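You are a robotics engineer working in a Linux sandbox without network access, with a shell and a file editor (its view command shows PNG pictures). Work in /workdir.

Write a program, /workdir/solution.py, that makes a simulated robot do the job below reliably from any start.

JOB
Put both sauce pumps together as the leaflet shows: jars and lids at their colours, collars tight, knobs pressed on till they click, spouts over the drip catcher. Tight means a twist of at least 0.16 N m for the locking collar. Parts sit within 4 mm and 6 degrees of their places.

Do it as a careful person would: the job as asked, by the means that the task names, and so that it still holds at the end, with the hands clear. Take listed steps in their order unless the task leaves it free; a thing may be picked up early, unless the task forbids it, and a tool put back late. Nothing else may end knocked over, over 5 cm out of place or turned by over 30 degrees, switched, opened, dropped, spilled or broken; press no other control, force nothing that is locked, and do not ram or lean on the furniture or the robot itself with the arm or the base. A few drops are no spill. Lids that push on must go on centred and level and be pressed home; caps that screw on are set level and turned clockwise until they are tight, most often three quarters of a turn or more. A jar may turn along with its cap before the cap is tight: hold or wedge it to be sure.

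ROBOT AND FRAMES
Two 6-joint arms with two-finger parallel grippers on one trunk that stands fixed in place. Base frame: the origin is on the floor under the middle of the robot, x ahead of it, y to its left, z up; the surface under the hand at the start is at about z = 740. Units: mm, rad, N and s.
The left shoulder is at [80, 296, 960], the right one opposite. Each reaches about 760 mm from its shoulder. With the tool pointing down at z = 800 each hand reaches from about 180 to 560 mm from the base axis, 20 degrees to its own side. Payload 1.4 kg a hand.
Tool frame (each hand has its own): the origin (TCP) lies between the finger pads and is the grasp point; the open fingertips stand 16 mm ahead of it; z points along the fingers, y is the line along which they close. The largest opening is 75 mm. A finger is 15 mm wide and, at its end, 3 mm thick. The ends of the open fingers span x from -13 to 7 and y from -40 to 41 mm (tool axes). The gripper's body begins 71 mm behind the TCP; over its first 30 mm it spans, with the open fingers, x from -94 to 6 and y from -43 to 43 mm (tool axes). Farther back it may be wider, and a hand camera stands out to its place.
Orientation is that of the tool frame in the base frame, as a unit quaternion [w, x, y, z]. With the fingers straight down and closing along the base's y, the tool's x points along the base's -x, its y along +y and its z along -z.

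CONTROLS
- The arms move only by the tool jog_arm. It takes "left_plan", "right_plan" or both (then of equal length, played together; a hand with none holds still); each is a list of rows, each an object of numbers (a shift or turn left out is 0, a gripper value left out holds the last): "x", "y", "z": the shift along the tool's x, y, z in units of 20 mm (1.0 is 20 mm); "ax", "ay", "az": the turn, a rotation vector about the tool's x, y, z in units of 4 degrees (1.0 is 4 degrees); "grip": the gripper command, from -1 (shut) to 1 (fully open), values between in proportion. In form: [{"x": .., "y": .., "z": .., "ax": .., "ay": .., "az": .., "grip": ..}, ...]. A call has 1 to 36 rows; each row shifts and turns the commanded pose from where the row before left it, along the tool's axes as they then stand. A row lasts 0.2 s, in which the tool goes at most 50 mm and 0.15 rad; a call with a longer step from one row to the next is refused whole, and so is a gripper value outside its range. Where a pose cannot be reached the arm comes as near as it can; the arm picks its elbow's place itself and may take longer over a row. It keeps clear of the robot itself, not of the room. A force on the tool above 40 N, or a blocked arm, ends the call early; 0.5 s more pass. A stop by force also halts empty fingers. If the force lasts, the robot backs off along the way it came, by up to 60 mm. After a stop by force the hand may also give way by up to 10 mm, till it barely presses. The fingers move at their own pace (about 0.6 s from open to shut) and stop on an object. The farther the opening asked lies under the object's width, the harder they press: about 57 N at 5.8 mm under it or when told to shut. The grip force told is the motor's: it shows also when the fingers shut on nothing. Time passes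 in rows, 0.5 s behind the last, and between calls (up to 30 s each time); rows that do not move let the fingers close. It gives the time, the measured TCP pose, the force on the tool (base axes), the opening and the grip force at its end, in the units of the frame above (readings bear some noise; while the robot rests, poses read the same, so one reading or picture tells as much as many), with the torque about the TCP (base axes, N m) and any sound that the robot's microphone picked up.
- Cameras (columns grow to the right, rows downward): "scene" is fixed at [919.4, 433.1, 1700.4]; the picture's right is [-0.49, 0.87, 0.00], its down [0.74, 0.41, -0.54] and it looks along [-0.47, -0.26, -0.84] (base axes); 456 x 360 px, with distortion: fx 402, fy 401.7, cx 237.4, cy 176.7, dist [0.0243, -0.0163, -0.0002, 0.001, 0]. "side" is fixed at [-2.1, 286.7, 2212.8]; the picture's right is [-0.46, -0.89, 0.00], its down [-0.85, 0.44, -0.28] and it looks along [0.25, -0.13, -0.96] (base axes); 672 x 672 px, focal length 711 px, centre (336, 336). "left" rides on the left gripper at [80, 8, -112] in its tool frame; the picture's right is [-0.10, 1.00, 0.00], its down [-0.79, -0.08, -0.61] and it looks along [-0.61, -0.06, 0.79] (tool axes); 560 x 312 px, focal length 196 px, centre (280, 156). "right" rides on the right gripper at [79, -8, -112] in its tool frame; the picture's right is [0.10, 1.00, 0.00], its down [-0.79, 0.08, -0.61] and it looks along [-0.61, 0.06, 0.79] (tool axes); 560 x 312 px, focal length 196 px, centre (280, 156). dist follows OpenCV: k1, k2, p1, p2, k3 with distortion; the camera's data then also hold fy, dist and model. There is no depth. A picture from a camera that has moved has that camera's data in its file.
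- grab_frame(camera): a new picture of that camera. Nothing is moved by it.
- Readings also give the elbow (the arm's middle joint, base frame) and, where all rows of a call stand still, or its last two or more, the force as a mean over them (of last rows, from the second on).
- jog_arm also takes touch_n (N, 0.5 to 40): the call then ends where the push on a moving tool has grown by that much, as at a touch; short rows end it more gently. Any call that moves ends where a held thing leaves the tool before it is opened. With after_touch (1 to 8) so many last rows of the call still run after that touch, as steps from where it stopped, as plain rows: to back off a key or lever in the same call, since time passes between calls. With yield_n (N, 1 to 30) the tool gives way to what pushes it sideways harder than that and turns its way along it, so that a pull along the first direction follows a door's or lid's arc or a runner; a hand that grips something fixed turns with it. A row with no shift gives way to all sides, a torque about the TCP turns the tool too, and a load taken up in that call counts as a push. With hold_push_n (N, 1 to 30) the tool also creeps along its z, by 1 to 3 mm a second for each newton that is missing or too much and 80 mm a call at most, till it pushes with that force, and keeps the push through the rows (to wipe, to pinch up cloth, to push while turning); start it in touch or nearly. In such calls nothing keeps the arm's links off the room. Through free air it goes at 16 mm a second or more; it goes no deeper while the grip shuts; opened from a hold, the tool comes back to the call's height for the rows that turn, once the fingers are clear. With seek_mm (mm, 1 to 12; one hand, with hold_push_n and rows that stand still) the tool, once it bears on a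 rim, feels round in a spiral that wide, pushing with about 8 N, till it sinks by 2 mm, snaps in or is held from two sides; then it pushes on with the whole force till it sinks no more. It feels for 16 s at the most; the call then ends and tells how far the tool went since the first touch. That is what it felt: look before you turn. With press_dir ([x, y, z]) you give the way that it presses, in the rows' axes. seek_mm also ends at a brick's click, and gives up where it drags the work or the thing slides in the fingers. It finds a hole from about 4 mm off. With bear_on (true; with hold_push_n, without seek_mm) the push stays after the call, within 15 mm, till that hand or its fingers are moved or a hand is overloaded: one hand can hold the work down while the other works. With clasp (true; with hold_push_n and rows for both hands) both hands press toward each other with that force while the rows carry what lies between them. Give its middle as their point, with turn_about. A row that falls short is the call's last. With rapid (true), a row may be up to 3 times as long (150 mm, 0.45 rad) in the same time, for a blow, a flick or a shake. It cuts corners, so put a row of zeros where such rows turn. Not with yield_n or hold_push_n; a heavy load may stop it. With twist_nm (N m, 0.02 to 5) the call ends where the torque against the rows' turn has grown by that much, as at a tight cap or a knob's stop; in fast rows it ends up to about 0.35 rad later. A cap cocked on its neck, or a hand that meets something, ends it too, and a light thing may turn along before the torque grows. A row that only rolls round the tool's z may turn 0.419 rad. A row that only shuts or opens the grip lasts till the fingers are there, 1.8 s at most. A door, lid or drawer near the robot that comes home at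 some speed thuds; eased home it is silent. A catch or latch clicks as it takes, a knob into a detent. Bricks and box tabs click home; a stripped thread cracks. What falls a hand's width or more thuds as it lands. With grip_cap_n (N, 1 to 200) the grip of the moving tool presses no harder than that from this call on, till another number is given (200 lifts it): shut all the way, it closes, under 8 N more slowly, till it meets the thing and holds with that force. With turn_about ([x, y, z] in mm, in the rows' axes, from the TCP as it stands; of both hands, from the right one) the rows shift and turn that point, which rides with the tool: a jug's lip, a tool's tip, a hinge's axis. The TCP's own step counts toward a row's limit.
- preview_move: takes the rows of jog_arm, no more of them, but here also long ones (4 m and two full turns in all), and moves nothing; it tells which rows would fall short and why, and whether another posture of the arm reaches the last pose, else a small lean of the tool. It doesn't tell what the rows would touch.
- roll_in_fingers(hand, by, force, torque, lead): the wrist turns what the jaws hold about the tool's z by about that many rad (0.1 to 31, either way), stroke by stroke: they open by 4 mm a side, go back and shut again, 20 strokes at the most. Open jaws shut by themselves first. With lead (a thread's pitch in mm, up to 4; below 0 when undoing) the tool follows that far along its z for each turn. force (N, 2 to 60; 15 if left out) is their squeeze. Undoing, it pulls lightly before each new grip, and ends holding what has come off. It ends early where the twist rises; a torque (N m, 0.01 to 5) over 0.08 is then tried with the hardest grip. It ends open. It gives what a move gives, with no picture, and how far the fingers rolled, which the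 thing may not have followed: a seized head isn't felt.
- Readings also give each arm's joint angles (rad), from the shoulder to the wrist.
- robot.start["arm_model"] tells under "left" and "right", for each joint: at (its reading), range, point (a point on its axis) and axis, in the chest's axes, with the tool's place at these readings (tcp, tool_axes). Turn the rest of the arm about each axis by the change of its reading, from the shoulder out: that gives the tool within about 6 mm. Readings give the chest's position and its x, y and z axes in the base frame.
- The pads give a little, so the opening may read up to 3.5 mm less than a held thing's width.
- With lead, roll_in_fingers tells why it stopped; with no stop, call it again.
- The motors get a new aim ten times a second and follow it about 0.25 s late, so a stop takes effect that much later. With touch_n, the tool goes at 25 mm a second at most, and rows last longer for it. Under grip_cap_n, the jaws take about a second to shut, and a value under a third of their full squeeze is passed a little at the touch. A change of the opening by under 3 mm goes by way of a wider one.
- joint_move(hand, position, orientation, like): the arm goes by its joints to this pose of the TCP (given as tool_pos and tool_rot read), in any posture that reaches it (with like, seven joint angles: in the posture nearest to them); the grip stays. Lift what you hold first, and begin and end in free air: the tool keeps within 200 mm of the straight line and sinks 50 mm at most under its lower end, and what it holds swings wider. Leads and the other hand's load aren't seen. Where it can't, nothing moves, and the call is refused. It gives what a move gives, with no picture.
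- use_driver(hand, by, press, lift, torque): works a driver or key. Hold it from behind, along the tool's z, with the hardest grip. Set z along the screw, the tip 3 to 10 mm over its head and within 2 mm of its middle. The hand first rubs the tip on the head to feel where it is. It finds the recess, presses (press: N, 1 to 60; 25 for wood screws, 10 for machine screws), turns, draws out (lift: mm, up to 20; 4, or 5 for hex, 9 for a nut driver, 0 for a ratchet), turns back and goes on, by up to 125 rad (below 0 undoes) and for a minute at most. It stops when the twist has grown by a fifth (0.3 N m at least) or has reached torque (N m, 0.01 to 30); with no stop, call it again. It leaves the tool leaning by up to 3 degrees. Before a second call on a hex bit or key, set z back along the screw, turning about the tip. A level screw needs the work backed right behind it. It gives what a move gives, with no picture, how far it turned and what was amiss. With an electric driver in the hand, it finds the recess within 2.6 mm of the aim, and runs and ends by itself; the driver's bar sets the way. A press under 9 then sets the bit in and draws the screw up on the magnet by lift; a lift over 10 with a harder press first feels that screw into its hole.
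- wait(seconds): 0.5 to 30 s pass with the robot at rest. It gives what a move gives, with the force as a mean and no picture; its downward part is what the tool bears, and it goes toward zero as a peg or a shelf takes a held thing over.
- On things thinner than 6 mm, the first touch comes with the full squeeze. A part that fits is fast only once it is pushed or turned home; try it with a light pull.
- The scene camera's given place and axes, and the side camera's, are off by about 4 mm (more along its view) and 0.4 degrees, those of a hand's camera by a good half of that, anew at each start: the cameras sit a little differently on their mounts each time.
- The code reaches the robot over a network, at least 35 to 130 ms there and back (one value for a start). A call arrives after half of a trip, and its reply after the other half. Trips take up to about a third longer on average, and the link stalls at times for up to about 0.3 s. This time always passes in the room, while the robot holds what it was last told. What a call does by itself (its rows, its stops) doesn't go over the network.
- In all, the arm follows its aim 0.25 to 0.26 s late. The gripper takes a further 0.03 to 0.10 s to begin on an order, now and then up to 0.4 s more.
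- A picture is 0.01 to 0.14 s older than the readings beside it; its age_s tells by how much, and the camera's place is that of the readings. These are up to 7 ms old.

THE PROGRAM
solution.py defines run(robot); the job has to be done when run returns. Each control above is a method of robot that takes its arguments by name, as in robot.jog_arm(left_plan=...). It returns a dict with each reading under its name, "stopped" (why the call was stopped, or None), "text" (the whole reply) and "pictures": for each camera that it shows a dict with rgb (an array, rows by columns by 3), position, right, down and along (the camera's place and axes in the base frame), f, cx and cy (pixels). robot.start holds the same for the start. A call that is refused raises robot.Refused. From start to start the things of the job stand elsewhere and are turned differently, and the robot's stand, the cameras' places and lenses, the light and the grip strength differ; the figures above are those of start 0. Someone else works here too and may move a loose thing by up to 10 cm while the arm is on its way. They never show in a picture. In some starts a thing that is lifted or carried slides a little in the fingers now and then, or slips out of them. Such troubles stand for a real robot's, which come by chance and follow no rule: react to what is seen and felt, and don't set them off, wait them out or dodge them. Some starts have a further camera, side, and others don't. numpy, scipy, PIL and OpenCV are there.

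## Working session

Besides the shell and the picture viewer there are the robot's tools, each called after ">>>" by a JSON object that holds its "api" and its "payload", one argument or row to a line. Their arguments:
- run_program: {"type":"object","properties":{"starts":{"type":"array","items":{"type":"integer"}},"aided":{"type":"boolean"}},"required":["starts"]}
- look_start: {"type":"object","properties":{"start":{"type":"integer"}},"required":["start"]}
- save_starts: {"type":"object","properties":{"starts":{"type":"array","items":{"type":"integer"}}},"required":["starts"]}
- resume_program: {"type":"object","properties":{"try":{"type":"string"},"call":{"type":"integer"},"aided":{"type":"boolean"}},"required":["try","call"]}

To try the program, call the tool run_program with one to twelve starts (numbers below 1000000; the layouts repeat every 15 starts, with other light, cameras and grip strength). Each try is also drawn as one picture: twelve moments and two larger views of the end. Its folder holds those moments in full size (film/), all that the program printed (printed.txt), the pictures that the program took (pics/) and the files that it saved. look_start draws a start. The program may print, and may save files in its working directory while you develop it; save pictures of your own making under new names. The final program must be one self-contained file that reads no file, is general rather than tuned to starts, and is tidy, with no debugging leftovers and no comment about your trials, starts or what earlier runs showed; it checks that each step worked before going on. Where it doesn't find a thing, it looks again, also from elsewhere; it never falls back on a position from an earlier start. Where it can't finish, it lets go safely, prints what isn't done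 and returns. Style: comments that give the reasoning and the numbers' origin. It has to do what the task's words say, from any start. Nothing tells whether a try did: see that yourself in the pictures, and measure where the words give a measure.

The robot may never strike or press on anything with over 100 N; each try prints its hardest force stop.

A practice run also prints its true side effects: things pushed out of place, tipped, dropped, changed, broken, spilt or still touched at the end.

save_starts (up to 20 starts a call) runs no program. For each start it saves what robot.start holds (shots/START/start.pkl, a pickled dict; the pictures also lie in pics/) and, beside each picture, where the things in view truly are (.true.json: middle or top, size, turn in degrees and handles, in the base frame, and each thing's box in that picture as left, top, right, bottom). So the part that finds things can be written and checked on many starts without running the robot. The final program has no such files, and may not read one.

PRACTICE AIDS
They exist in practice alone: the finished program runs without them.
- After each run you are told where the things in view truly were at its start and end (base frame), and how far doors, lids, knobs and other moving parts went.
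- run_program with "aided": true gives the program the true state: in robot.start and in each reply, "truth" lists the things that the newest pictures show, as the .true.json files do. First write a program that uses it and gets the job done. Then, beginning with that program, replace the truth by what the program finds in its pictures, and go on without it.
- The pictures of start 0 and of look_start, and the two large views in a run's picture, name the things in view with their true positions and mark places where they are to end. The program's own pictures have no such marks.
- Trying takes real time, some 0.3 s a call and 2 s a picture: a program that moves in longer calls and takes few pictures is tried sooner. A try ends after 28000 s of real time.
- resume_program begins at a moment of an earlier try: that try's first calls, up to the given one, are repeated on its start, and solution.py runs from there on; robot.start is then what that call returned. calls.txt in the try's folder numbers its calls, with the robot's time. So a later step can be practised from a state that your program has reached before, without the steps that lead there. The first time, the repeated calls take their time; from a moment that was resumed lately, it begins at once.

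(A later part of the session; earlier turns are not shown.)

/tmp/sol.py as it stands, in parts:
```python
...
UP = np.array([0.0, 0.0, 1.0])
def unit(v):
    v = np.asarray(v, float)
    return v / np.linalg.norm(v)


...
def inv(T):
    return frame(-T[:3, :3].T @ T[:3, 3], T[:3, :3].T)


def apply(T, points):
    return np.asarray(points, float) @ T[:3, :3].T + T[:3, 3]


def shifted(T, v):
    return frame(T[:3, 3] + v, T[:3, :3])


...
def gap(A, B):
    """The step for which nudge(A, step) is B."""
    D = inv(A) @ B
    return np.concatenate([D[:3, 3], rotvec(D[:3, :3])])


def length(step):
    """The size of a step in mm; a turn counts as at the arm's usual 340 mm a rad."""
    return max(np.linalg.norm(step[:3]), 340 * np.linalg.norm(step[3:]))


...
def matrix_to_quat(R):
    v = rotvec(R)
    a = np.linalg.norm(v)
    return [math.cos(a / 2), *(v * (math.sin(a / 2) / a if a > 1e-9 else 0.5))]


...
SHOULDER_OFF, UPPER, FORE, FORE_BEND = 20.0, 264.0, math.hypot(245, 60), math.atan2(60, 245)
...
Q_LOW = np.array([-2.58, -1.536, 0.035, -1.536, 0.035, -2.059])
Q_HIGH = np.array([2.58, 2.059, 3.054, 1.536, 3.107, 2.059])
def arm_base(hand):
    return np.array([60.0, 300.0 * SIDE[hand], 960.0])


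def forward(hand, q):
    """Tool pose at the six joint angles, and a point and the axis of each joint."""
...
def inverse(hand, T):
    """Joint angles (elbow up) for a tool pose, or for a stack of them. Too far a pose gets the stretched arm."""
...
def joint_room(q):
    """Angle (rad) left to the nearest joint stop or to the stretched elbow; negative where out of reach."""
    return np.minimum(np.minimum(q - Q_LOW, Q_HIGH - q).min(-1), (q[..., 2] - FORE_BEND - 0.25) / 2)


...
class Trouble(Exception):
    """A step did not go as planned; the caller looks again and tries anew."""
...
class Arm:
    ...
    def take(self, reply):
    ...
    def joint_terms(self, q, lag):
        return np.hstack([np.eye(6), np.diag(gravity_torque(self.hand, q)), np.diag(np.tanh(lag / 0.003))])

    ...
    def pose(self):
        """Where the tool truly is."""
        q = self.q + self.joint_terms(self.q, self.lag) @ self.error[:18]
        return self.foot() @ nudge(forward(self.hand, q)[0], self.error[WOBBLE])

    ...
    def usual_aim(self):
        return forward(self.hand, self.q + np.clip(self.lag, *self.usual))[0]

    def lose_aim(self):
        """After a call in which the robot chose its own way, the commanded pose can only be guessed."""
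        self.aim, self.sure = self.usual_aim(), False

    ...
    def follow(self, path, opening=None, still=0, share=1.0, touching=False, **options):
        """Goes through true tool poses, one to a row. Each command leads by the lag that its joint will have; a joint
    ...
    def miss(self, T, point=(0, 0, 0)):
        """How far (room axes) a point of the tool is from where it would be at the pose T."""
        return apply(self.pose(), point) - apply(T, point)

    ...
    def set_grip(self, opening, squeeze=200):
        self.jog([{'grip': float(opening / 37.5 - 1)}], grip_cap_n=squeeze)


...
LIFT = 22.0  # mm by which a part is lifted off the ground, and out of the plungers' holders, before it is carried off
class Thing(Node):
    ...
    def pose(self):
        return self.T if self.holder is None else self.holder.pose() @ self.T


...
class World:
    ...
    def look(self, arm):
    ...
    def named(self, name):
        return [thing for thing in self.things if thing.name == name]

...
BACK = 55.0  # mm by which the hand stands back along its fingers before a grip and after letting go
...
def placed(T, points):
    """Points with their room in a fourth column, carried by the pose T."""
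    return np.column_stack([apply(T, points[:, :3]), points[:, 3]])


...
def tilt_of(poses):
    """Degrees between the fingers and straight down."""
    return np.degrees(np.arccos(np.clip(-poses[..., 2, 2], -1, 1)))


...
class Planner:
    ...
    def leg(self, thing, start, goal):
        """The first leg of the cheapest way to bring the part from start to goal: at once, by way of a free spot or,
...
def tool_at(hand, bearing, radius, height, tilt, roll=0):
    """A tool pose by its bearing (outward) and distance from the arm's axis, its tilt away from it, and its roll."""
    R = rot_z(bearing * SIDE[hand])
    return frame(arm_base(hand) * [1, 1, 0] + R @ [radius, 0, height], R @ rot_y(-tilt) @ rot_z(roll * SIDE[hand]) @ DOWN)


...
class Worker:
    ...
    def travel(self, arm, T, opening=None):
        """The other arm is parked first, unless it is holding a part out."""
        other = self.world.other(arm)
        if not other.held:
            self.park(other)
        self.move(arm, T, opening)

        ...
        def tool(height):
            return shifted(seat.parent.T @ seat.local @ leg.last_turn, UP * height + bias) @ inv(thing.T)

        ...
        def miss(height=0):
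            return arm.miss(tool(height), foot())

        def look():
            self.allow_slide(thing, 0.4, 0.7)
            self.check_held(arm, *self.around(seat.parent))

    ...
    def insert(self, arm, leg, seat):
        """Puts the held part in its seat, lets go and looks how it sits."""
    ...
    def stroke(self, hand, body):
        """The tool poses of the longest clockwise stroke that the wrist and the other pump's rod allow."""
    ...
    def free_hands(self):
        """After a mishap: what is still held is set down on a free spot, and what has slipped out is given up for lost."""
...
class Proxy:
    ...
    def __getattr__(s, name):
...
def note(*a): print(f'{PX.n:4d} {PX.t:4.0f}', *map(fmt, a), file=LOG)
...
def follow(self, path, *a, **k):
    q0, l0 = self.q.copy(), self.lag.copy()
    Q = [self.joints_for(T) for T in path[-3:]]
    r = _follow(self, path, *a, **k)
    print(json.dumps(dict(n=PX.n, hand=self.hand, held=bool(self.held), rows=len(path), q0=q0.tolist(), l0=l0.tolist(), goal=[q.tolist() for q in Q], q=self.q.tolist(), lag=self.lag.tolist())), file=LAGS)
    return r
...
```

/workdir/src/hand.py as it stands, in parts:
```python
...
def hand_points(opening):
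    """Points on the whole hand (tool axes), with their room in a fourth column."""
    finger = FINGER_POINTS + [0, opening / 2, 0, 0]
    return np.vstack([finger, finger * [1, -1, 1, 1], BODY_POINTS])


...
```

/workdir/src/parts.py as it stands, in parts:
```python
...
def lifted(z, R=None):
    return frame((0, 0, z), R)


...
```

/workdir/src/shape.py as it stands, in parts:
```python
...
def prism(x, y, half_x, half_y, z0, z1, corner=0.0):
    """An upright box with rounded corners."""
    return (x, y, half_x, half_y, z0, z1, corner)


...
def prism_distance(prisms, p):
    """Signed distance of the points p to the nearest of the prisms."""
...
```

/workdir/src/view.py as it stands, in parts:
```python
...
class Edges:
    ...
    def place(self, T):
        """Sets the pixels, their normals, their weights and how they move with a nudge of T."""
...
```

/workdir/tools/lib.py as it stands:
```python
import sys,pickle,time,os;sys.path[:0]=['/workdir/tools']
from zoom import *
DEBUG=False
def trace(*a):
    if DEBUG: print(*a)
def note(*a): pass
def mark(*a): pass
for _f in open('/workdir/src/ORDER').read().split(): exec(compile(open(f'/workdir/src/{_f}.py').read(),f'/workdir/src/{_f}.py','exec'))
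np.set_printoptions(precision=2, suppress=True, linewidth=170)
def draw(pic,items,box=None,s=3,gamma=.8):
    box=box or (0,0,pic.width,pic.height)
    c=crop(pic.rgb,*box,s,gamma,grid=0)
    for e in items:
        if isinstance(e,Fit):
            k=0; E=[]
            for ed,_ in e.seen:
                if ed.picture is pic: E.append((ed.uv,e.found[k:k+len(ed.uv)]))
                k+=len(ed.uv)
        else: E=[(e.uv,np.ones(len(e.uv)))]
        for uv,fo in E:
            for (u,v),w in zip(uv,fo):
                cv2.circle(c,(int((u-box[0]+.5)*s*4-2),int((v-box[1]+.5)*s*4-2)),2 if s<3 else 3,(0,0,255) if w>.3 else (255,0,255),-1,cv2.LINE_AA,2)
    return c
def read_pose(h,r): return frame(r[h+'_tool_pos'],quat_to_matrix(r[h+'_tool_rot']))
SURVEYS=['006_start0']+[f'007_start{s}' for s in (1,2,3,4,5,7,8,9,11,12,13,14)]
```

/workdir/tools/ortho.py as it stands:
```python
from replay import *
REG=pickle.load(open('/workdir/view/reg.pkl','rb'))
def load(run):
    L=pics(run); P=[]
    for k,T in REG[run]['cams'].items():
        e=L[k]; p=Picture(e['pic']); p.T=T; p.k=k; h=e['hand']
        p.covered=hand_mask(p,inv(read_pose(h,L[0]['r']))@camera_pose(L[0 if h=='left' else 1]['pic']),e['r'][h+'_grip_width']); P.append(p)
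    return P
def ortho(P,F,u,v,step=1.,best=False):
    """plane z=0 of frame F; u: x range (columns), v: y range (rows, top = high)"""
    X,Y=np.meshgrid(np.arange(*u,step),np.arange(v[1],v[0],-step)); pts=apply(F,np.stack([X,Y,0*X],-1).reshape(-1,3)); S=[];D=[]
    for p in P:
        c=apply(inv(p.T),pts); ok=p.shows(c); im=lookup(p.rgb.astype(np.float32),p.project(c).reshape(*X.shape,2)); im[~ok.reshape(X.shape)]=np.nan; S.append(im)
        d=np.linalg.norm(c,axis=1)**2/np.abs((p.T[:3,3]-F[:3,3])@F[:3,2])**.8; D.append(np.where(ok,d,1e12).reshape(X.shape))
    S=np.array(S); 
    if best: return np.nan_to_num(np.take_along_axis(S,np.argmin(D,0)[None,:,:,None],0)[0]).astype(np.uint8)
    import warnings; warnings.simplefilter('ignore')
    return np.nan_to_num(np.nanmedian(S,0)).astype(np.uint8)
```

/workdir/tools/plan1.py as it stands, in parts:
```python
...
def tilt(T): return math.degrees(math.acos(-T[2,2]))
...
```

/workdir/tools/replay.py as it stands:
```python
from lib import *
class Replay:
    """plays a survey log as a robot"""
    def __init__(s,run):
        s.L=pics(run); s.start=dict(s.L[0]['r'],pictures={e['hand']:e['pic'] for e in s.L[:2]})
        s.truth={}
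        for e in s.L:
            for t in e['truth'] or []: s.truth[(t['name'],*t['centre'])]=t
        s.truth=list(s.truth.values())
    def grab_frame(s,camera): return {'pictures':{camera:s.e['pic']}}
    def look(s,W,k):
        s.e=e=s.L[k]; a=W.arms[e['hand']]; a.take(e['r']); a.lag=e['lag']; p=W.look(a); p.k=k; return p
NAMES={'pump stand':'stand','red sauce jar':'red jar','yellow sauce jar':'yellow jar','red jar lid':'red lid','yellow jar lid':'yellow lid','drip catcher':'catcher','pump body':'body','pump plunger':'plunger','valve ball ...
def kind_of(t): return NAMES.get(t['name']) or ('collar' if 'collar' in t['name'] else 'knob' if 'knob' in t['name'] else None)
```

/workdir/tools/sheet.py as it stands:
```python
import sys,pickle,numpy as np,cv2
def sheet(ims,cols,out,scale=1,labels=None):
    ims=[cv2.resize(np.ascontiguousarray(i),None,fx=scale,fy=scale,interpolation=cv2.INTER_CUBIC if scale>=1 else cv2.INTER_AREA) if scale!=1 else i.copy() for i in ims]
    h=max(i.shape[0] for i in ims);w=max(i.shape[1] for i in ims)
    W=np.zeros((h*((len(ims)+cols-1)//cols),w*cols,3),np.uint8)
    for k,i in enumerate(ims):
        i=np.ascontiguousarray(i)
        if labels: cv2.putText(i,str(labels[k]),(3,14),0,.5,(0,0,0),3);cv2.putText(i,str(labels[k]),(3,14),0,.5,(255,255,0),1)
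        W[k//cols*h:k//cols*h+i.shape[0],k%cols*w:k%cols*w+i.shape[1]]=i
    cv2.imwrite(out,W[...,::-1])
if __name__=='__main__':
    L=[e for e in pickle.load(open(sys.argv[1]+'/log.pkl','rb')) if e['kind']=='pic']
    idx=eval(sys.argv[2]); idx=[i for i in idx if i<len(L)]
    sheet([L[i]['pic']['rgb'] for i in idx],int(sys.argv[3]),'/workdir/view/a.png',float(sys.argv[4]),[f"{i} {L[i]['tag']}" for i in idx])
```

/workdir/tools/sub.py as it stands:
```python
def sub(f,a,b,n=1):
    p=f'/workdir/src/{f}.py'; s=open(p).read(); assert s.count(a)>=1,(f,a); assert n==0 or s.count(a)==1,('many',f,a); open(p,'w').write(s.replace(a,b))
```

View /workdir/view/a.png

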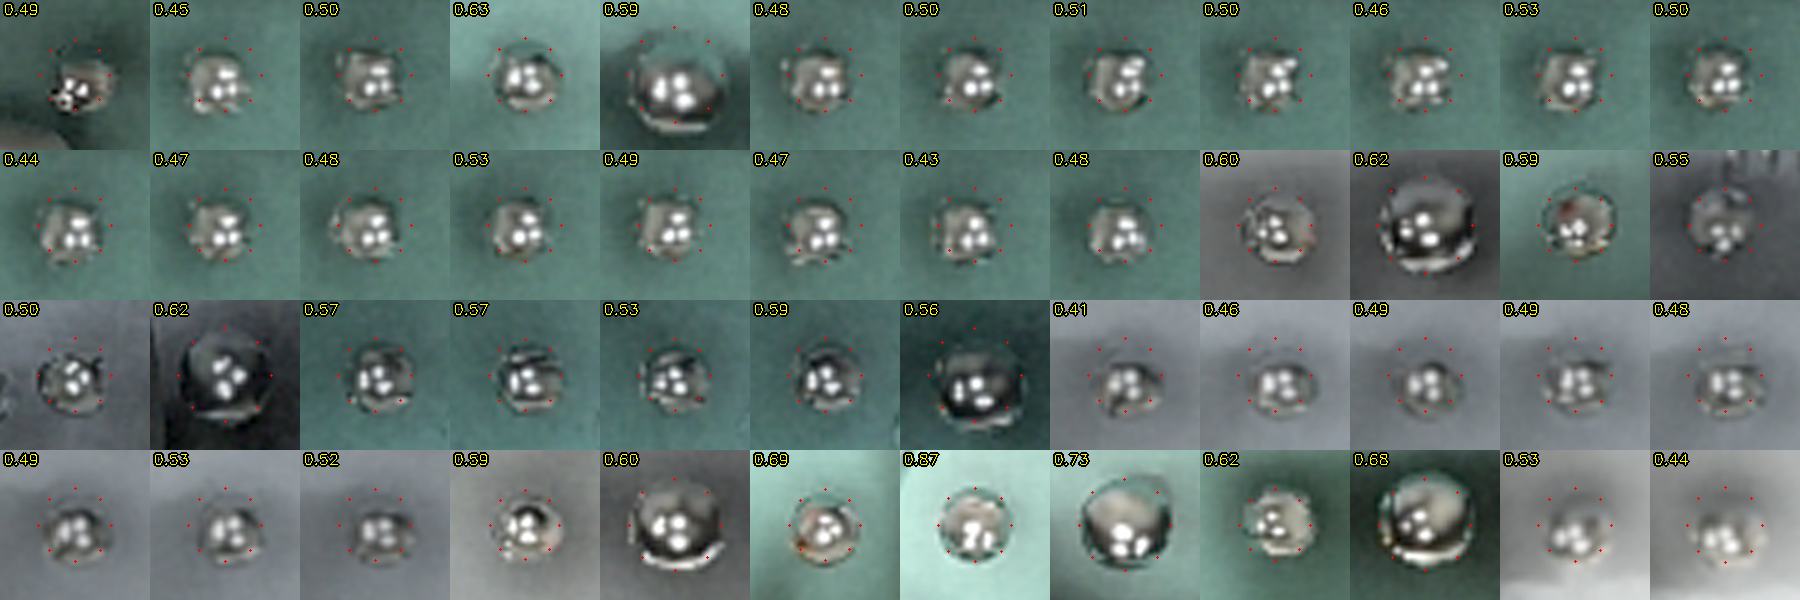

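```bash
cd /workdir/tools; python3 - <<'EOF'
from sub import sub
sub('parts',"self.least_score = 0.3 if name in ('leaflet', 'spring') else 0.4","self.least_score = 0.32 if name in ('leaflet', 'spring', 'ball') else 0.4")
# ---- arm: limits
sub('arm','''    def play(self, lag):''','''    def joint_room(self, tools):
        """As joint_room, for true poses; the readings' error is taken to be as in the present posture."""
        return joint_room(inverse(self.hand, tools) - self.joint_terms(self.q, np.zeros(6)) @ self.error[:18])

    def awkwardness(self, tools):
        """A cost that grows as the joints near their stops; endless where the poses are out of reach."""
        room = self.joint_room(tools)
        return np.where(room < 0.03, np.inf, 14 * np.maximum(0.3 - room, 0) ** 2)

    def command(self, q):
        """The pose to command for these joint readings, kept short of the stops and of the stretched elbow."""
        return forward(self.hand, np.clip(q, Q_LOW + [0.012, 0.012, FORE_BEND + 0.12, 0.012, 0.012, 0.012], Q_HIGH - 0.012))[0]

    def play(self, lag):''')
sub('arm','''        self.take(self.robot.jog_arm(**{self.hand + '_plan': rows}, **options))
        return''','''        try:
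            self.take(self.robot.jog_arm(**{self.hand + '_plan': rows}, **options))
        except self.robot.Refused as refusal:
            self.lose_aim()
            raise Trouble(f'a move of the {self.hand} arm was refused: {refusal}')
        return''')
sub('arm','return forward(self.hand, self.q + np.clip(self.lag, *self.usual))[0]','return self.command(self.q + np.clip(self.lag, *self.usual))')
sub('arm','''        """Makes the commanded pose known again; for free air only."""
        self.aim, self.sure = self.usual_aim(), True
        self.take(self.robot.joint_move(hand=self.hand, position=[float(v) for v in self.aim[:3, 3]],
                                        orientation=[float(v) for v in matrix_to_quat(self.aim[:3, :3])]))
''','''        """Makes the commanded pose known again; for free air only. If that is refused, the guess has to do for now."""
        self.aim = self.usual_aim()
        try:
            self.take(self.robot.joint_move(hand=self.hand, position=[float(v) for v in self.aim[:3, 3]],
                                            orientation=[float(v) for v in matrix_to_quat(self.aim[:3, :3])]))
        except self.robot.Refused:
            return
        self.sure = True
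''')
sub('arm','commands.append(forward(self.hand, at + lag - self.play(lag))[0])','commands.append(self.command(at + lag - self.play(lag)))')
# ---- planner
sub('plan','''def awkwardness(hand, tools):
    """A cost that grows as the joints near their stops; endless where the poses are out of reach."""
    room = joint_room(inverse(hand, tools))
    return np.where(room < 0.03, np.inf, 14 * np.maximum(0.3 - room, 0) ** 2)


''','')
sub('plan','''                cost[ok] = awkwardness(hand, ends).max(0) + (tilt[ok] / 45) ** 2 + place.costs[k]
                self.cost[k, chosen] = cost
        for failed_hand, failed, penalty in thing.failures if taking else ():  # what has failed is not soon tried again
            if failed_hand == hand:
                self.cost += penalty * (np.abs(grips.tools[:, :3, 2] - failed[:3, 2]).max(1) < 0.1)[:, None]
''','''                cost[ok] = arm.awkwardness(ends).max(0) + (tilt[ok] / 45) ** 2 + place.costs[k] + arm.dislike(ends[0])
                self.cost[k, chosen] = cost
''')
sub('plan','''        grips = self.grips = planner.grips[thing.name]
        self.cost = np.full((len(place''','''        grips, arm = planner.grips[thing.name], planner.world.arms[hand]
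        self.grips = grips
        self.cost = np.full((len(place''')
sub('plan','''        tools = self.MEETINGS @ self.grips.tools[grip]
        return np.maximum(awkwardness(hand, tools), awkwardness(hand, tools @ lifted(-BACK))) + (tilt_of(tools) / 70) ** 2''',
'''        arm, tools = self.taker.planner.world.arms[hand], self.MEETINGS @ self.grips.tools[grip]
        return np.maximum(arm.awkwardness(tools), arm.awkwardness(tools @ lifted(-BACK))) + (tilt_of(tools) / 70) ** 2 + arm.dislike(tools)''')
sub('arm','''    def command(self, q):''','''    def dislike(self, tools):
        """A cost for poses like those in which something has failed, so that the next try is made another way."""
        return sum(1.0 * (np.abs((tools - T)[..., :3, :] / [0.25, 0.25, 0.25, 20]).max((-1, -2)) < 1) for T in self.failures)

    def command(self, q):''')
sub('arm','self.heard, self.parked = set(), False','self.heard, self.parked, self.failures = set(), False, []')
sub('world','''        self.failures = []  # hand, grip and a cost for trying that again
''','')
sub('plan','''HANDS_APART =''','''# In the small mat's frame: the walls to the left of and behind the table, and the tray of cloths to its right.
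SURROUNDINGS = np.array([prism(-1387, 0, 500, 2000, -800, 2000), prism(0, 1105, 2000, 500, -800, 2000), prism(483, -20, 200, 205, -800, 80)])
HANDS_APART =''')
sub('plan','''        for thing in self.world.things:
            shape, middle''','''        for mat in self.world.named('small mat'):
            free = min(free, (prism_distance(SURROUNDINGS, apply(inv(mat.T), p)) - own).min())
        for thing in self.world.things:
            shape, middle''')
sub('plan','''    def raised(self, hand, T, height):
        """The tool pose taken up to that height, and drawn in as far as the arm then needs; None if that is no help."""
        T = shifted(T, UP * max(height - T[2, 3], 0))
        inward = unit((arm_base(hand) - T[:3, 3]) * [1, 1, 0])
        for back in range(0, 300, 10):
            if joint_room(inverse(hand, shifted(T, inward * back))) > 0.025:
                return shifted(T, inward * back)
        return None
''','''    @staticmethod
    def raised(arm, T, height):
        """The tool pose taken up to that height, and drawn in or put out as far as the arm then needs; None if neither helps."""
        if height <= T[2, 3]:
            return T
        T = shifted(T, UP * (height - T[2, 3]))
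        inward = unit((arm_base(arm.hand) - T[:3, 3]) * [1, 1, 0])
        poses = np.array([shifted(T, inward * back) for back in sorted(range(-150, 300, 10), key=abs)])
        return next(iter(poses[arm.joint_room(poses) > 0.025]), None)
''')
sub('plan','self.raised(arm.hand, T, height)','self.raised(arm, T, height)')
# ---- skills
sub('skills','(35, 420, 960, 10, 10)','(27, 420, 960, 10, 15)')
sub('skills','''                T = tool_at(hand, *(view + min(self.surveys, 1) * random.uniform(-1, 1, 5) * [8, 20, 0, 6, 20]))
                while T is not None and self.planner.room(placed(T, hand_points(0)))[0] < 25:
                    T = self.planner.raised(hand, T, T[2, 3] + 15)
                if T is not None and awkwardness(hand, T) < np.inf:
                    self.travel(arm, T, 0)
                    world.look(arm)
''','''                view = view + min(self.surveys, 1) * random.uniform(-1, 1, 5) * [8, 20, 0, 6, 20]
                poses = (tool_at(hand, *(view + k * np.array([-1.5, -4, 12, 0, 0]))) for k in range(8))
                T = next((T for T in poses if self.planner.room(placed(T, hand_points(0)))[0] > 25 and arm.awkwardness(T) < np.inf), None)
                if T is not None:
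                    self.travel(arm, T, 0)
                    world.look(arm)
''')
sub('skills','''        arm.sure = False  # small errors of the reckoned command add up, so each job starts from a known one
''','''        arm.sure = False  # small errors of the reckoned command add up, so each job starts from a known one
        self.trying = arm, planned @ hold_
''')
sub('skills','''            note('settled', arm.miss(thing.T @ hold_))
        except Trouble:
            thing.failures.append((leg.hand, leg.grip, 1.0))
''','''            note('settled', arm.miss(thing.T @ hold_))
            if np.linalg.norm(arm.miss(thing.T @ hold_)) > 5:
                raise Trouble(f'the {arm.hand} hand does not get at the {thing.name}')
        except Trouble:
''')
sub('skills','''            thing.failures.append((leg.hand, leg.grip, 1.0))
            arm.set_grip(leg.opening)''','''            arm.set_grip(leg.opening)''')
sub('skills','''        self.travel(giver, leg.goal @ inv(thing.T))
''','''        self.trying = giver, leg.goal @ leg.grip
        self.travel(giver, leg.goal @ inv(thing.T))
''')
sub('skills','''        world, thing, goal = self.world, leg.thing, leg.goal @ leg.last_turn
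''','''        world, thing, goal = self.world, leg.thing, leg.goal @ leg.last_turn
        self.trying = arm, goal @ leg.grip
''')
sub('skills','thing.failures, thing.rise = [], LIFT','thing.rise = LIFT')
sub('skills','thing.failures, thing.rise = [], seat.entry + 15','thing.rise = seat.entry + 15')
sub('skills','''        self.travel(arm, tool(seat.entry + 15))
        look()''','''        self.trying = arm, leg.goal @ leg.last_turn @ leg.grip
        self.travel(arm, tool(seat.entry + 15))
        look()''')
sub('skills','''        self.surveys = 0
''','''        self.surveys, self.legs = 0, {}
        self.trying = None  # the arm and tool pose that get the blame if something fails now
''')
sub('skills','''    def stroke(self, hand, body):''','''    def stroke(self, arm, body):''')
sub('skills','hub - arm_base(hand))','hub - arm_base(arm.hand))')
sub('skills','if joint_room(inverse(hand, T)) > 0.06 and','if arm.joint_room(T) > 0.06 and')
sub('skills','self.stroke(a.hand, body)','self.stroke(a, body)')
sub('skills','self.stroke(arm.hand, body)','self.stroke(arm, body)',0)
sub('skills','''            while not collar.tight and turned < 2000:
''','''            for _ in range(1500 // (6 * len(stroke)) + 2):
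''')
sub('skills','''                if not collar.tight:
                    here = min(range(len(stroke)), key=lambda k: length(gap(stroke[k], arm.pose())))
                    arm.follow(stroke[here::-1], still=1)
''','''                if collar.tight:
                    break
                here = min(range(len(stroke)), key=lambda k: length(gap(stroke[k], arm.pose())))
                arm.follow(stroke[here::-1], still=1)
''')
sub('job','''                mishaps.append(str(trouble))
''','''                mishaps.append(str(trouble))
                if self.trying:
                    self.trying[0].failures.append(self.trying[1])
''')
sub('job','''        self.free_hands()
        if self.in_doubt:''','''        self.trying = None
        self.free_hands()
        if self.in_doubt:''')
sub('dev','''            if 'surveys' not in job.__dict__:
                job.surveys, job.in_doubt = 1, False
                for arm in job.world.arms.values(): arm.heard, arm.parked, arm.gripped = set(), job.out is not arm, 0
                for t in job.world.things: t.failures, t.rise, t.tight = [], LIFT, bool(t.parent)
''','''            for arm in job.world.arms.values(): arm.__dict__.setdefault('failures', [])
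''')
sub('dev',"and a != 'stops so far'}","and a != 'stops so far' and PX.fresh(a, b)}")
sub('dev',"    def __getattr__(s, name):","    def fresh(s, a, b):\n        new = 'hardest' not in a or s.__dict__.get(a) != b\n        s.__dict__[a] = b\n        return new\n    def __getattr__(s, name):")
sub('dev',"if not a.startswith('stopped in')})","if not a.startswith('stopped in')})")
EOF
cd ..; grep -n "awkwardness\|failures" src/*.py | cut -c1-140; cat tools/detall.sh; cat tools/det1.py
```

```text
src/arm.py:42:        self.heard, self.parked, self.failures = set(), False, []
src/arm.py:89:    def awkwardness(self, tools):
src/arm.py:96:        return sum(1.0 * (np.abs((tools - T)[..., :3, :] / [0.25, 0.25, 0.25, 20]).max((-1, -2)) < 1) for T in self.failures)
src/dev.py:80:            for arm in job.world.arms.values(): arm.__dict__.setdefault('failures', [])
src/job.py:72:                    self.trying[0].failures.append(self.trying[1])
src/plan.py:79:                cost[ok] = arm.awkwardness(ends).max(0) + (tilt[ok] / 45) ** 2 + place.costs[k] + arm.dislike(ends[0])
src/plan.py:153:        return np.maximum(arm.awkwardness(tools), arm.awkwardness(tools @ lifted(-BACK))) + (tilt_of(tools) / 70) ** 2 + arm
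src/skills.py:60:                T = next((T for T in poses if self.planner.room(placed(T, hand_points(0)))[0] > 25 and arm.awkwardness(T) <
cd /workdir; export OMP_NUM_THREADS=1
python tools/det1.py "range(0,13,2)" d > /tmp/d0.txt 2>&1 & python tools/det1.py "range(1,13,2)" d >/tmp/d1.txt 2>&1; wait; grep -hE "^00|Error" /tmp/d0.txt /tmp/d1.txt
from replay import *
import lib
REG=pickle.load(open('/workdir/view/reg.pkl','rb'))
idx=eval(sys.argv[1]); lib.DEBUG=len(sys.argv)>2
for run in [SURVEYS[i] for i in idx]:
    t0=time.time(); R=Replay(run); W=World(R)
    for k in range(2,18): R.look(W,k)
    F=Finder(W); F.find_mats(); F.find_all(); th=dict(REG[run]['things'])
    G=th['small mat']@inv(W.things[0].T)
    # align by the things that match
    A=[];B=[]
    for t in W.things:
        if t.name in('red lid','yellow lid','stand','small mat'): A.append(t.T[:2,3]);B.append(th[t.name][:2,3])
    M=cv2.estimateAffinePartial2D(np.array(A),np.array(B),method=cv2.LMEDS)[0]; a=math.degrees(math.atan2(M[1,0],M[0,0])); Rz=rot_z(a); G=frame([*(np.mean(B,0)-Rz[:2,:2]@np.mean(A,0)),0],Rz)
    res=[]; used=set()
    for t in R.truth:
        k=kind_of(t)
        if not k: continue
        c=[(np.linalg.norm(apply(G@x.T,x.shape.middle)-t['centre']),x) for x in W.things if x.name==k]
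        d,x=min(c,key=lambda c:c[0]) if c else (999,None)
        if d>4: res.append(f"{k}{t['centre']}t{t['tilt']}:{d:.0f}")
        elif not x.kind.round and k!='spout':
            Rm=(G@x.T)[:3,:3]; dy=wrap(math.degrees(math.atan2(Rm[1,0],Rm[0,0]))-t['yaw'])
            if x.kind.rests[0][1]==180: dy=wrap(2*dy)/2
            if abs(dy)>3: res.append(f"{k} yaw {dy:.0f}")
    print(run,round(time.time()-t0),'missing',[k.name for k in F.missing(KINDS)],res,flush=True)
    pickle.dump(dict(cams={p.k:p.T for p in W.pictures},things=[(t.name,t.T) for t in W.things]),open(f'/workdir/view/det_{run}.pkl','wb'))
```

```bash
cd /workdir; sed -i 's/F.find_mats(); F.find_all()/F.find_all()/' tools/det1.py; cat tools/replay.py | head -50; cat tools/plan0.py; time bash tools/detall.sh
```

```text
from lib import *
class Replay:
    """plays a survey log as a robot"""
    def __init__(s,run):
        s.L=pics(run); s.start=dict(s.L[0]['r'],pictures={e['hand']:e['pic'] for e in s.L[:2]})
        s.truth={}
        for e in s.L:
            for t in e['truth'] or []: s.truth[(t['name'],*t['centre'])]=t
        s.truth=list(s.truth.values())
    def grab_frame(s,camera): return {'pictures':{camera:s.e['pic']}}
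    def look(s,W,k):
        s.e=e=s.L[k]; a=W.arms[e['hand']]; a.take(e['r']); a.lag=e['lag']; p=W.look(a); p.k=k; return p
NAMES={'pump stand':'stand','red sauce jar':'red jar','yellow sauce jar':'yellow jar','red jar lid':'red lid','yellow jar lid':'yellow lid','drip catcher':'catcher','pump body':'body','pump plunger':'plunger','valve ball':'ball','pump spring':'spring','pump spout':'spout'}
def kind_of(t): return NAMES.get(t['name']) or ('collar' if 'collar' in t['name'] else 'knob' if 'knob' in t['name'] else None)
from replay import *
def tilt(T): return math.degrees(math.acos(-T[2,2]))
def load(run):
    R=Replay(run); W=World(R); d=pickle.load(open(f'/workdir/view/det_{run}.pkl','rb'))
    for n,T in d['things']: W.add(KINDS[n],T,variances(1,1))
    return W
G=all_grips(); import lib; lib.all_grips=lambda:G
for i in eval(sys.argv[1]):
    W=load(SURVEYS[i]); P=Planner(W); out=[]; t0=time.time()
    def do(t,seat,start=None):
        s=t.name.split()[-1]+':'
        for n in range(4):
            t1=time.time(); L=P.leg(t,seat and seat.place())
            if L is None: s+='NONE'; break
            A=t.T@L.first_turn@L.grip; B=L.goal@L.last_turn@L.grip
            s+=f"{L.hand[0].upper()}{tilt(A):.0f}/{tilt(B):.0f}"+(f"w{L.width:.0f}" if t.name.split()[-1] in('jar','catcher','body') and L.width not in(53.4,29.6) else '')+(f"c{L.cost:.1f}" if L.cost>2.5 else '')+(f"y{L.choice*15-105}" if t.name=='spout' and L.final else '')+(f"[{time.time()-t1:.0f}s]" if time.time()-t1>2.5 else '')+' '
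            t.T=L.goal
            if L.final or not seat: break
        if seat: W.tie(t,seat.parent,lifted(-seat.drop)@seat.locals[len(seat.locals)//2],variances(1,1))
        out.append(s)
    st=W.named('stand')[0]; T,way=stand_site(W); P.kept_free=[between(st.T,T,k/3) for k in range(4)]
    print(SURVEYS[i],'stand',st.T[:2,3].round(),'->',T[:2,3].round(),[t.name for t in way],round(time.time()-t0,1))
    for t in way: do(t,None)
    P.kept_free=[]; st.T=T
    def free(n): 
        c=[t for t in W.named(n) if not t.parent]; return min(c,key=lambda t:t.T[0,3]) if c else None
    def step(n,parent,x=0):
        t=free(n)
        if t and parent: do(t,seat_for(n,parent,x))
        return t
    step('catcher',st)
    J=[step(c+' jar',st,x) for c,x in(('red',-POCKET_X),('yellow',POCKET_X))]
    B=[step('body',j) for j in J]
    for c,b in zip(('red','yellow'),B): step(c+' lid',b)
    for n in('ball','spring'):
        for b in B: step(n,b)
    Pl=[step('plunger',b) for b in B]
    for b in B: step('collar',b)
    for p in Pl: step('knob',p)
    for b in B: step('spout',b)
    print('   ',' '.join(out),round(time.time()-t0),flush=True)
006_start0 19 missing [] []
007_start2 19 missing [] ['ball[326.0, -313.0, 747.0]t0:362', 'ball[280.0, 85.0, 747.0]t29:29', 'spring[302.0, 62.0, 750.0]t90:58']
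007_start4 26 missing ['spout'] ['spout[577.0, -265.0, 782.0]t4:86', 'spout[643.0, -308.0, 752.0]t96:6']
007_start7 19 missing [] ['spring[230.0, -296.0, 762.0]t0:14', 'spout[557.0, -296.0, 756.0]t94:5', 'yellow jar[423.0, 547.0, 782.0]t0:5']
007_start9 19 missing [] ['spout[519.0, -240.0, 756.0]t95:4', 'spout[471.0, -360.0, 752.0]t84:125']
007_start12 17 missing [] ['spout[638.0, -410.0, 748.0]t95:4']
007_start14 18 missing ['red jar', 'red lid'] ['red jar[388.0, 441.0, 790.0]t0:999', 'red lid[296.0, 340.0, 764.0]t0:999', 'spout[438.0, -174.0, 756.0]t95:4']
007_start1 20 missing [] []
007_start3 17 missing [] ['spout[583.0, -277.0, 752.0]t88:4']
007_start5 19 missing [] ['spout[605.0, -230.0, 756.0]t95:7', 'spout[537.0, -340.0, 756.0]t95:6']
007_start8 17 missing [] []
007_start11 17 missing [] ['yellow jar[445.0, 656.0, 790.0]t9:10']
007_start13 18 missing ['body', 'collar'] ['body[606.0, 552.0, 792.0]t0:999', 'spring[220.0, -382.0, 762.0]t0:459', 'body[484.0, 437.0, 800.0]t0:999', 'spout[483.0, -320.0, 750.0]t98:6']
real	2m17.557s
user	4m4.100s
sys	0m1.088s
```

```bash
cd /workdir; cat tools/showdet.py; cat /tmp/d0.txt | awk '/^007_start12/{f=1;next} f' | head -20 | cut -c1-120; echo; cat /tmp/d1.txt | awk '/^007_start11/{f=1;next} f' | grep -v "^    " | head -40 | cut -c1-100; grep -A17 "== start 13" view/truth.txt | cut -c1-70
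```

```text
from ortho import *
out=[]
for i in eval(sys.argv[1]):
    run=SURVEYS[i]; d=pickle.load(open(f'/workdir/view/det_{run}.pkl','rb')); REG[run]=d; P=load(run)
    y0,y1,x0,x1=eval(sys.argv[2]) if len(sys.argv)>2 else (-560,330,150,730)
    im=ortho(P,frame([0,0,752],rot_z(-90)),(-y1,-y0),(x0,x1),1.1).copy()
    for n,T in d['things']:
        if n in('leaflet',) or 'mat' in n: continue
        sh=KINDS[n].shape; eye=inv(T)[:3,:3]@[0,0,2000]; p,_=sh.outline(eye); p=apply(T,p[sh.visible(p,eye)])
        for x,y,z in p: cv2.circle(im,(int((y1-y)/1.1),int((x1-x)/1.1)),0,(255,0,0),-1)
    cv2.putText(im,run,(5,15),0,.5,(0,0,0),1); out.append(im)
sheet(out,2,'/workdir/view/a.png',1)
    red lid [431. 445. 765.] 0.17 2685 938
    red lid [437. 446. 752.] 0.17 2607 938
    red lid [431. 444. 765.] 0.17 2590 941
    red jar [387. 437. 791.] 0.38 5590 853
    red jar [387. 437. 791.] 0.37 5598 851
    red jar [387. 436. 791.] 0.35 5514 858
[408. 448.] 0.55 None
    red lid [431. 444. 765.] 0.17 2696 938
    red lid [431. 444. 765.] 0.17 2570 938
    red lid [388. 440. 752.] 0.19 2048 907
    red jar [387. 437. 791.] 0.38 5592 854
    red jar [387. 437. 791.] 0.37 5642 847
    red jar [387. 436. 791.] 0.37 5570 855
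[392. 420.] 0.49 None
    red lid [431. 444. 765.] 0.17 2621 939
    red lid [432. 444. 765.] 0.16 2581 938
    red lid [437. 447. 752.] 0.18 2567 938
    red jar [387. 437. 791.] 0.38 5591 855
    red jar [415. 459. 791.] 0.16 1446 835
    red jar [387. 437. 791.] 0.38 5604 849

[340. 428.] 0.5 red jar
[252. 296.] 0.44 red lid
[408. 296.] 0.58 yellow lid
[292. 664.] 0.55 yellow jar
[352.  92.] 0.19 stand
[168. 512.] 0.32 catcher
[144. 284.] 0.34 None
[144.  80.] 0.34 None
[144. 244.] 0.33 None
[144. 324.] 0.33 None
plunger 0.5998756118334937
plunger 0.609876291981551
[264. -60.] 0.78 ball
[ 356. -240.] 0.74 knob
[492. 160.] 0.72 spring
[ 524. -156.] 0.71 spout
[ 356. -372.] 0.7 knob
[ 508. -296.] 0.69 spout
[ 216. -188.] 0.59 collar
[560. -84.] 0.55 None
[172. -32.] 0.55 ball
[148.   4.] 0.46 None
[148.  32.] 0.46 None
[148.  60.] 0.46 spring
[152. -24.] 0.43 None
[148. -88.] 0.42 None
[ 420. -472.] 0.41 None
[148. -52.] 0.41 None
[ 216. -388.] 0.4 None
[148. 124.] 0.39 None
[712. -52.] 0.38 None
007_start13 18 missing ['body', 'collar'] ['body[606.0, 552.0, 792.0]t0:999', 'spring[220.0, -382.0,
== start 13
   drip catcher [183, 488, 755]  87 12 [740, 769] 
   pump body [484, 437, 800]  152 0 [748, 852] 
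   pump body [606, 552, 792]  152 0 [740, 844] 
   pump plunger [450, -125, 792]  -90 0 [748, 837] 
   pump plunger [450, -55, 792]  -90 0 [748, 837] 
   pump spout [483, -320, 750]  121 98 [736, 764] 
   pump spout [505, -190, 754]  164 97 [733, 774] 
   pump spring [220, -382, 762]  52 0 [740, 785] 
   pump spring [498, 159, 762]  -12 0 [740, 785] 
   pump stand [296, 118, 766]  -18 0 [740, 792] 
   red jar lid [270, 295, 764]  -90 0 [760, 769] 
   red sauce jar [327, 420, 790]  -90 0 [748, 833] 
   valve ball [174, -32, 747]  -65 0 [740, 754] 
   valve ball [266, -60, 755]  -174 0 [748, 762] 
   yellow jar lid [413, 295, 764]  -90 0 [760, 769] 
   yellow sauce jar [288, 636, 782]  -71 0 [740, 825] 
== start 14
```

```bash
cd /workdir; cat > tools/scores.py <<'EOF'
import sys,glob,re,collections,numpy as np
S=collections.defaultdict(list)
for pat in sys.argv[1:]:
  for f in glob.glob(f'/workdir/runs/{pat}*/log.txt'):
    for l in open(f):
        if '   fit ' in l:
            for m in re.finditer(r'([a-z]+(?: [a-z]+)?):([\d.]+)/(\d+)',l.split('fit ',1)[1]):
                if int(m[3])>25: S[m[1]].append(float(m[2]))
for k,v in S.items(): print(k.ljust(11),len(v),np.percentile(v,[0,2,10,50,90]).round(2))
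EOF
python3 tools/scores.py 024 021 022 023; python3 - <<'EOF'
import sys; sys.path.insert(0,'/workdir/tools')
from replay import *
from sheet import sheet
R=Replay(SURVEYS[-1] if '14' in SURVEYS[-1] else [s for s in SURVEYS if s.endswith('14')][0]); R2=Replay([s for s in SURVEYS if s.endswith('13')][0]); R3=Replay([s for s in SURVEYS if s.endswith('start2')][0]);R4=Replay([s for s in SURVEYS if s.endswith('start4')][0])
sheet([np.asarray(r.L[k]['pic']['rgb']) for r,ks in((R,(2,4,7)),(R2,(3,4,5)),(R3,(2,10,14)),(R4,(11,12,13))) for k in ks],3,'/workdir/view/a.png',1)
EOF
```

```text
lid mat     704 [0.28 0.48 0.55 0.58 0.64]
stand       671 [0.24 0.58 0.64 0.79 0.82]
catcher     40 [0.46 0.47 0.51 0.62 0.74]
red jar     114 [0.22 0.33 0.4  0.5  0.61]
yellow jar  69 [0.22 0.3  0.46 0.56 0.69]
small mat   222 [0.34 0.45 0.53 0.6  0.67]
body        638 [0.26 0.3  0.33 0.38 0.72]
red lid     567 [0.57 0.64 0.68 0.71 0.74]
yellow lid  40 [0.54 0.59 0.66 0.73 0.84]
ball        53 [0.13 0.2  0.22 0.34 0.51]
spring      31 [0.46 0.47 0.49 0.62 0.71]
plunger     535 [0.47 0.57 0.64 0.68 0.72]
collar      540 [0.49 0.51 0.54 0.58 0.63]
knob        17 [0.49 0.5  0.52 0.57 0.62]
spout       68 [0.22 0.39 0.44 0.54 0.64]
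```

View /workdir/view/a.png

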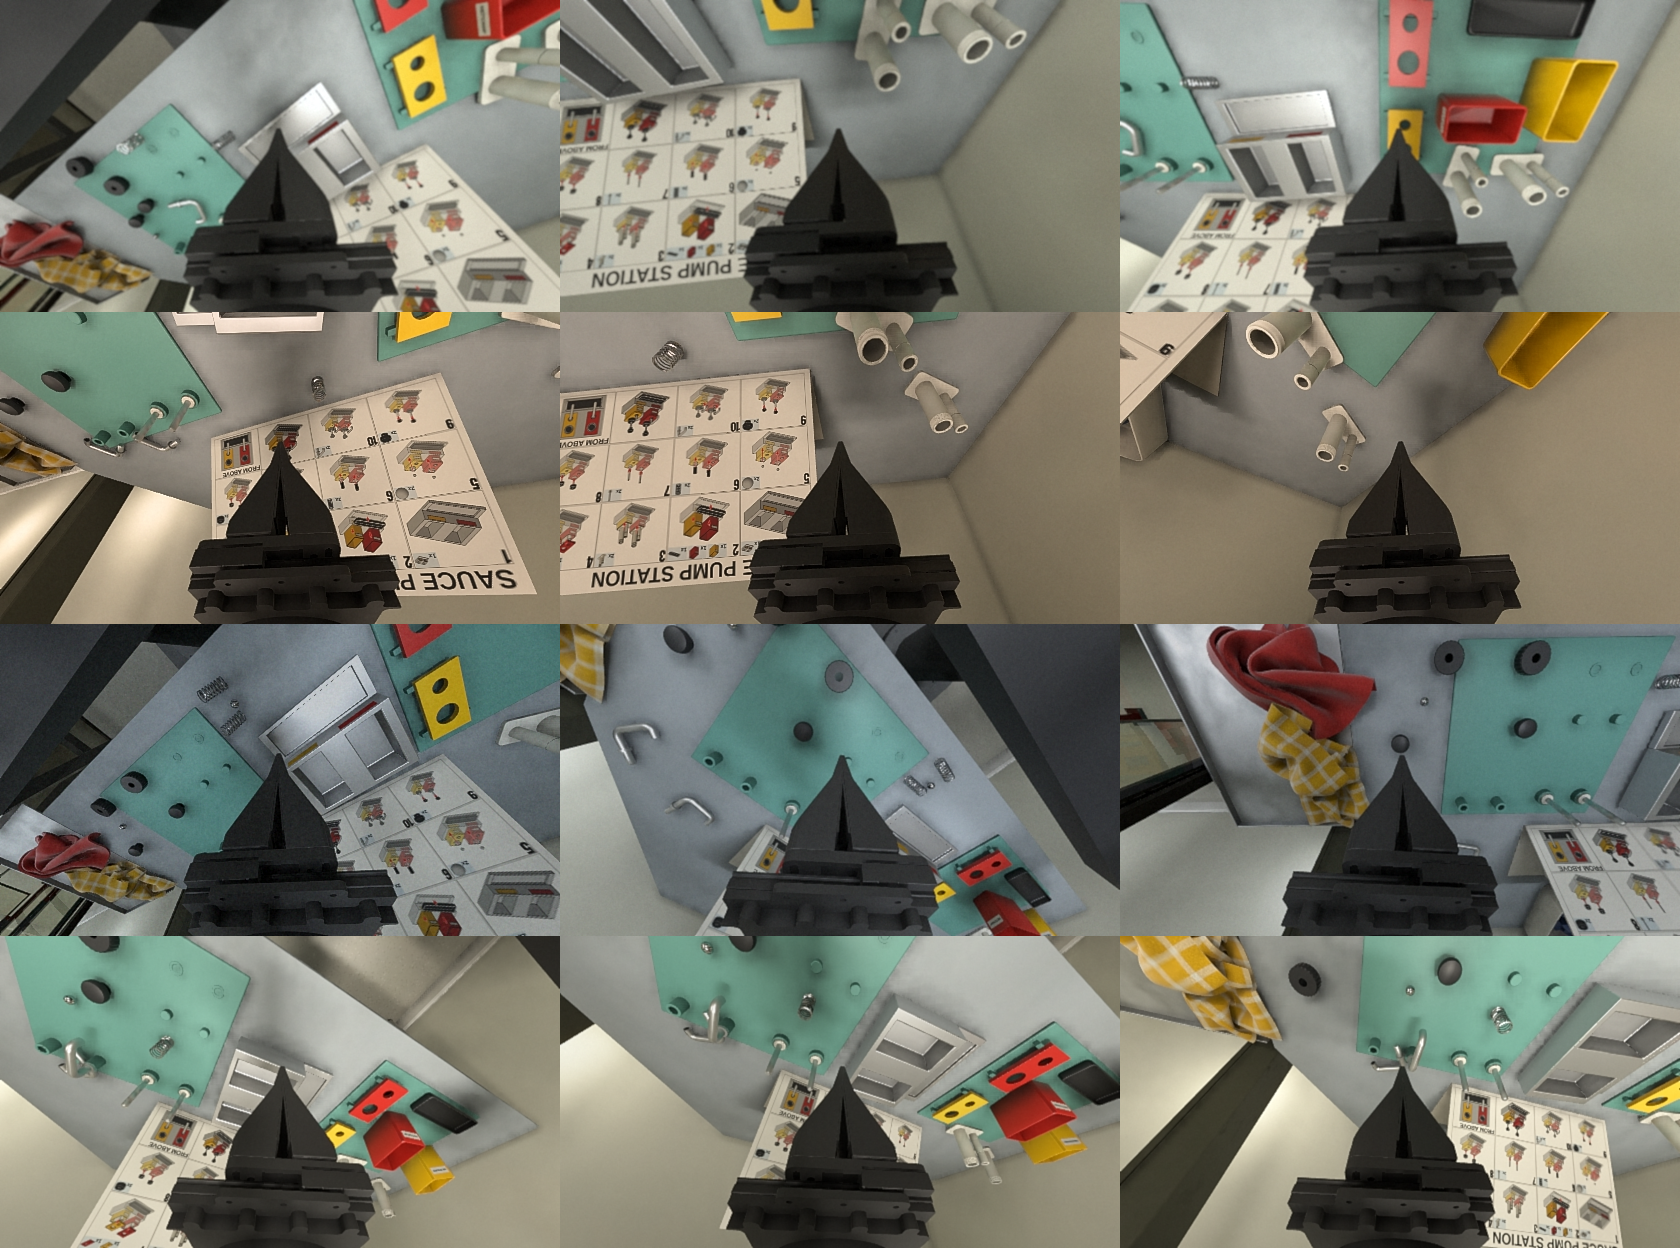

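```bash
cd /workdir; awk '/^006_start0/{f=1;next} /^007_start2/{f=0} f' /tmp/d0.txt | awk '/^plunger/{g=1} g' | sed 's/  */ /g; s/\.\]/]/; s/\. / /g' | awk '{ if ($1 ~ /^\[/) {print "=> " $0 " || " s; s=""} else s = s $1 ":" $(NF-2) "/" $(NF-1) " " }' | cut -c1-200; echo;  awk '/^007_start7/{f=1;next} /^007_start9/{f=0} f' /tmp/d0.txt | awk '/^plunger/{g=1} g' | sed 's/  */ /g; s/\.\]/]/; s/\. / /g' | awk '{ if ($1 ~ /^\[/) {print "=> " $0 " || " s; s=""} else s = s $1 ":" $(NF-2) "/" $(NF-1) " " }' | cut -c1-200; python3 tools/showdet.py "[2,4,8,12]" "(-520,250,140,700)"
```

```text
=> [ 376 -164] 0.74 knob || plunger:plunger 0.5621851875868623/plunger plunger:plunger 0.6320897023651607/plunger collar:0.25/1057 knob:0.71/1113 spout:0.06/-1283 spout:0.07/-1297 spout:0.08/-1343 spr
=> [308 44] 0.73 ball || collar:0.15/402 knob:0.17/638 spout:0.21/1072 spout:0.2/1586 spout:0.19/1140 spring:0.32/679 ball:0.41/263 
=> [308 72] 0.73 ball || collar:0.15/370 knob:0.19/487 spout:0.2/780 spout:0.2/1249 spout:0.18/428 spring:0.3/489 ball:0.39/219 
=> [ 392 -360] 0.66 knob || collar:0.22/1068 knob:0.72/1093 spout:0.1/-380 spout:0.1/-459 spout:0.1/-446 spring:0.22/727 
=> [ 272 -292] 0.63 collar || collar:0.63/1217 spout:0.14/-134 spout:0.12/-265 spout:0.12/-176 spring:0.31/906 
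=> [ 640 -196] 0.6 spout || collar:0.18/10 spout:0.6/1720 spout:0.6/1709 spout:0.48/988 spring:0.34/372 
=> [248 68] 0.6 spring || collar:0.17/639 spout:0.2/946 spout:0.21/481 spout:0.18/788 spring:0.54/1326 
=> [300 76] 0.58 None || collar:0.15/78 spout:0.2/285 spout:0.18/-84 spout:0.11/-518 spring:0.32/249 
=> [ 548 -344] 0.51 spout || collar:0.17/226 spout:0.51/1924 spout:0.5/1903 spout:0.26/1023 spring:0.37/951 
=> [ 280 -164] 0.45 collar || collar:0.72/1213 spring:0.33/703 
=> [ 384 -444] 0.38 None || spring:0.24/358 
=> [744 -72] 0.37 spring || spring:0.35/731 

=> [528 -4] 0.8 ball || plunger:plunger 0.5425156421706853/plunger plunger:plunger 0.567077988659353/plunger collar:0.07/-840 knob:0.1/-294 spout:0.03/-794 spout:0.02/-1159 spout:0.02/-924 spring:0.13
=> [ 548 -244] 0.73 spout || collar:0.13/-366 knob:0.2/5 spout:0.42/1057 spout:0.43/1060 spout:0.35/479 spring:0.22/487 ball:0.36/274 
=> [ 672 -232] 0.72 ball || collar:0.08/-1163 knob:0.09/-572 spout:0.03/-1482 spout:0.06/-1290 spout:0.05/-1271 spring:0.08/-516 ball:0.5/243 
=> [ 436 -240] 0.71 knob || collar:0.27/1071 knob:0.73/1079 spout:0.22/650 spout:0.24/701 spout:0.11/307 spring:0.21/857 
=> [ 348 -412] 0.65 collar || collar:0.69/1884 knob:0.29/1160 spout:0.1/762 spout:0.1/287 spout:0.09/66 spring:0.19/1070 
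=> [552 -64] 0.66 spring || collar:0.23/643 knob:0.22/625 spout:0.12/38 spout:0.13/59 spout:0.1/25 spring:0.54/923 
=> [580 116] 0.65 spring || collar:0.16/635 knob:0.19/746 spout:0.1/-446 spout:0.17/475 spout:0.16/399 spring:0.59/1027 
=> [ 480 -244] 0.64 spout || collar:0.1/-870 knob:0.18/-344 spout:0.62/651 spout:0.5/255 spout:0.62/642 
=> [ 476 -392] 0.6 None || collar:0.2/380 knob:0.26/590 
=> [ 316 -304] 0.6 collar || collar:0.68/1351 knob:0.28/704 
=> [ 436 -348] 0.6 None || knob:0.27/233 
=> [ 544 -476] 0.53 knob || knob:0.6/1253 
```

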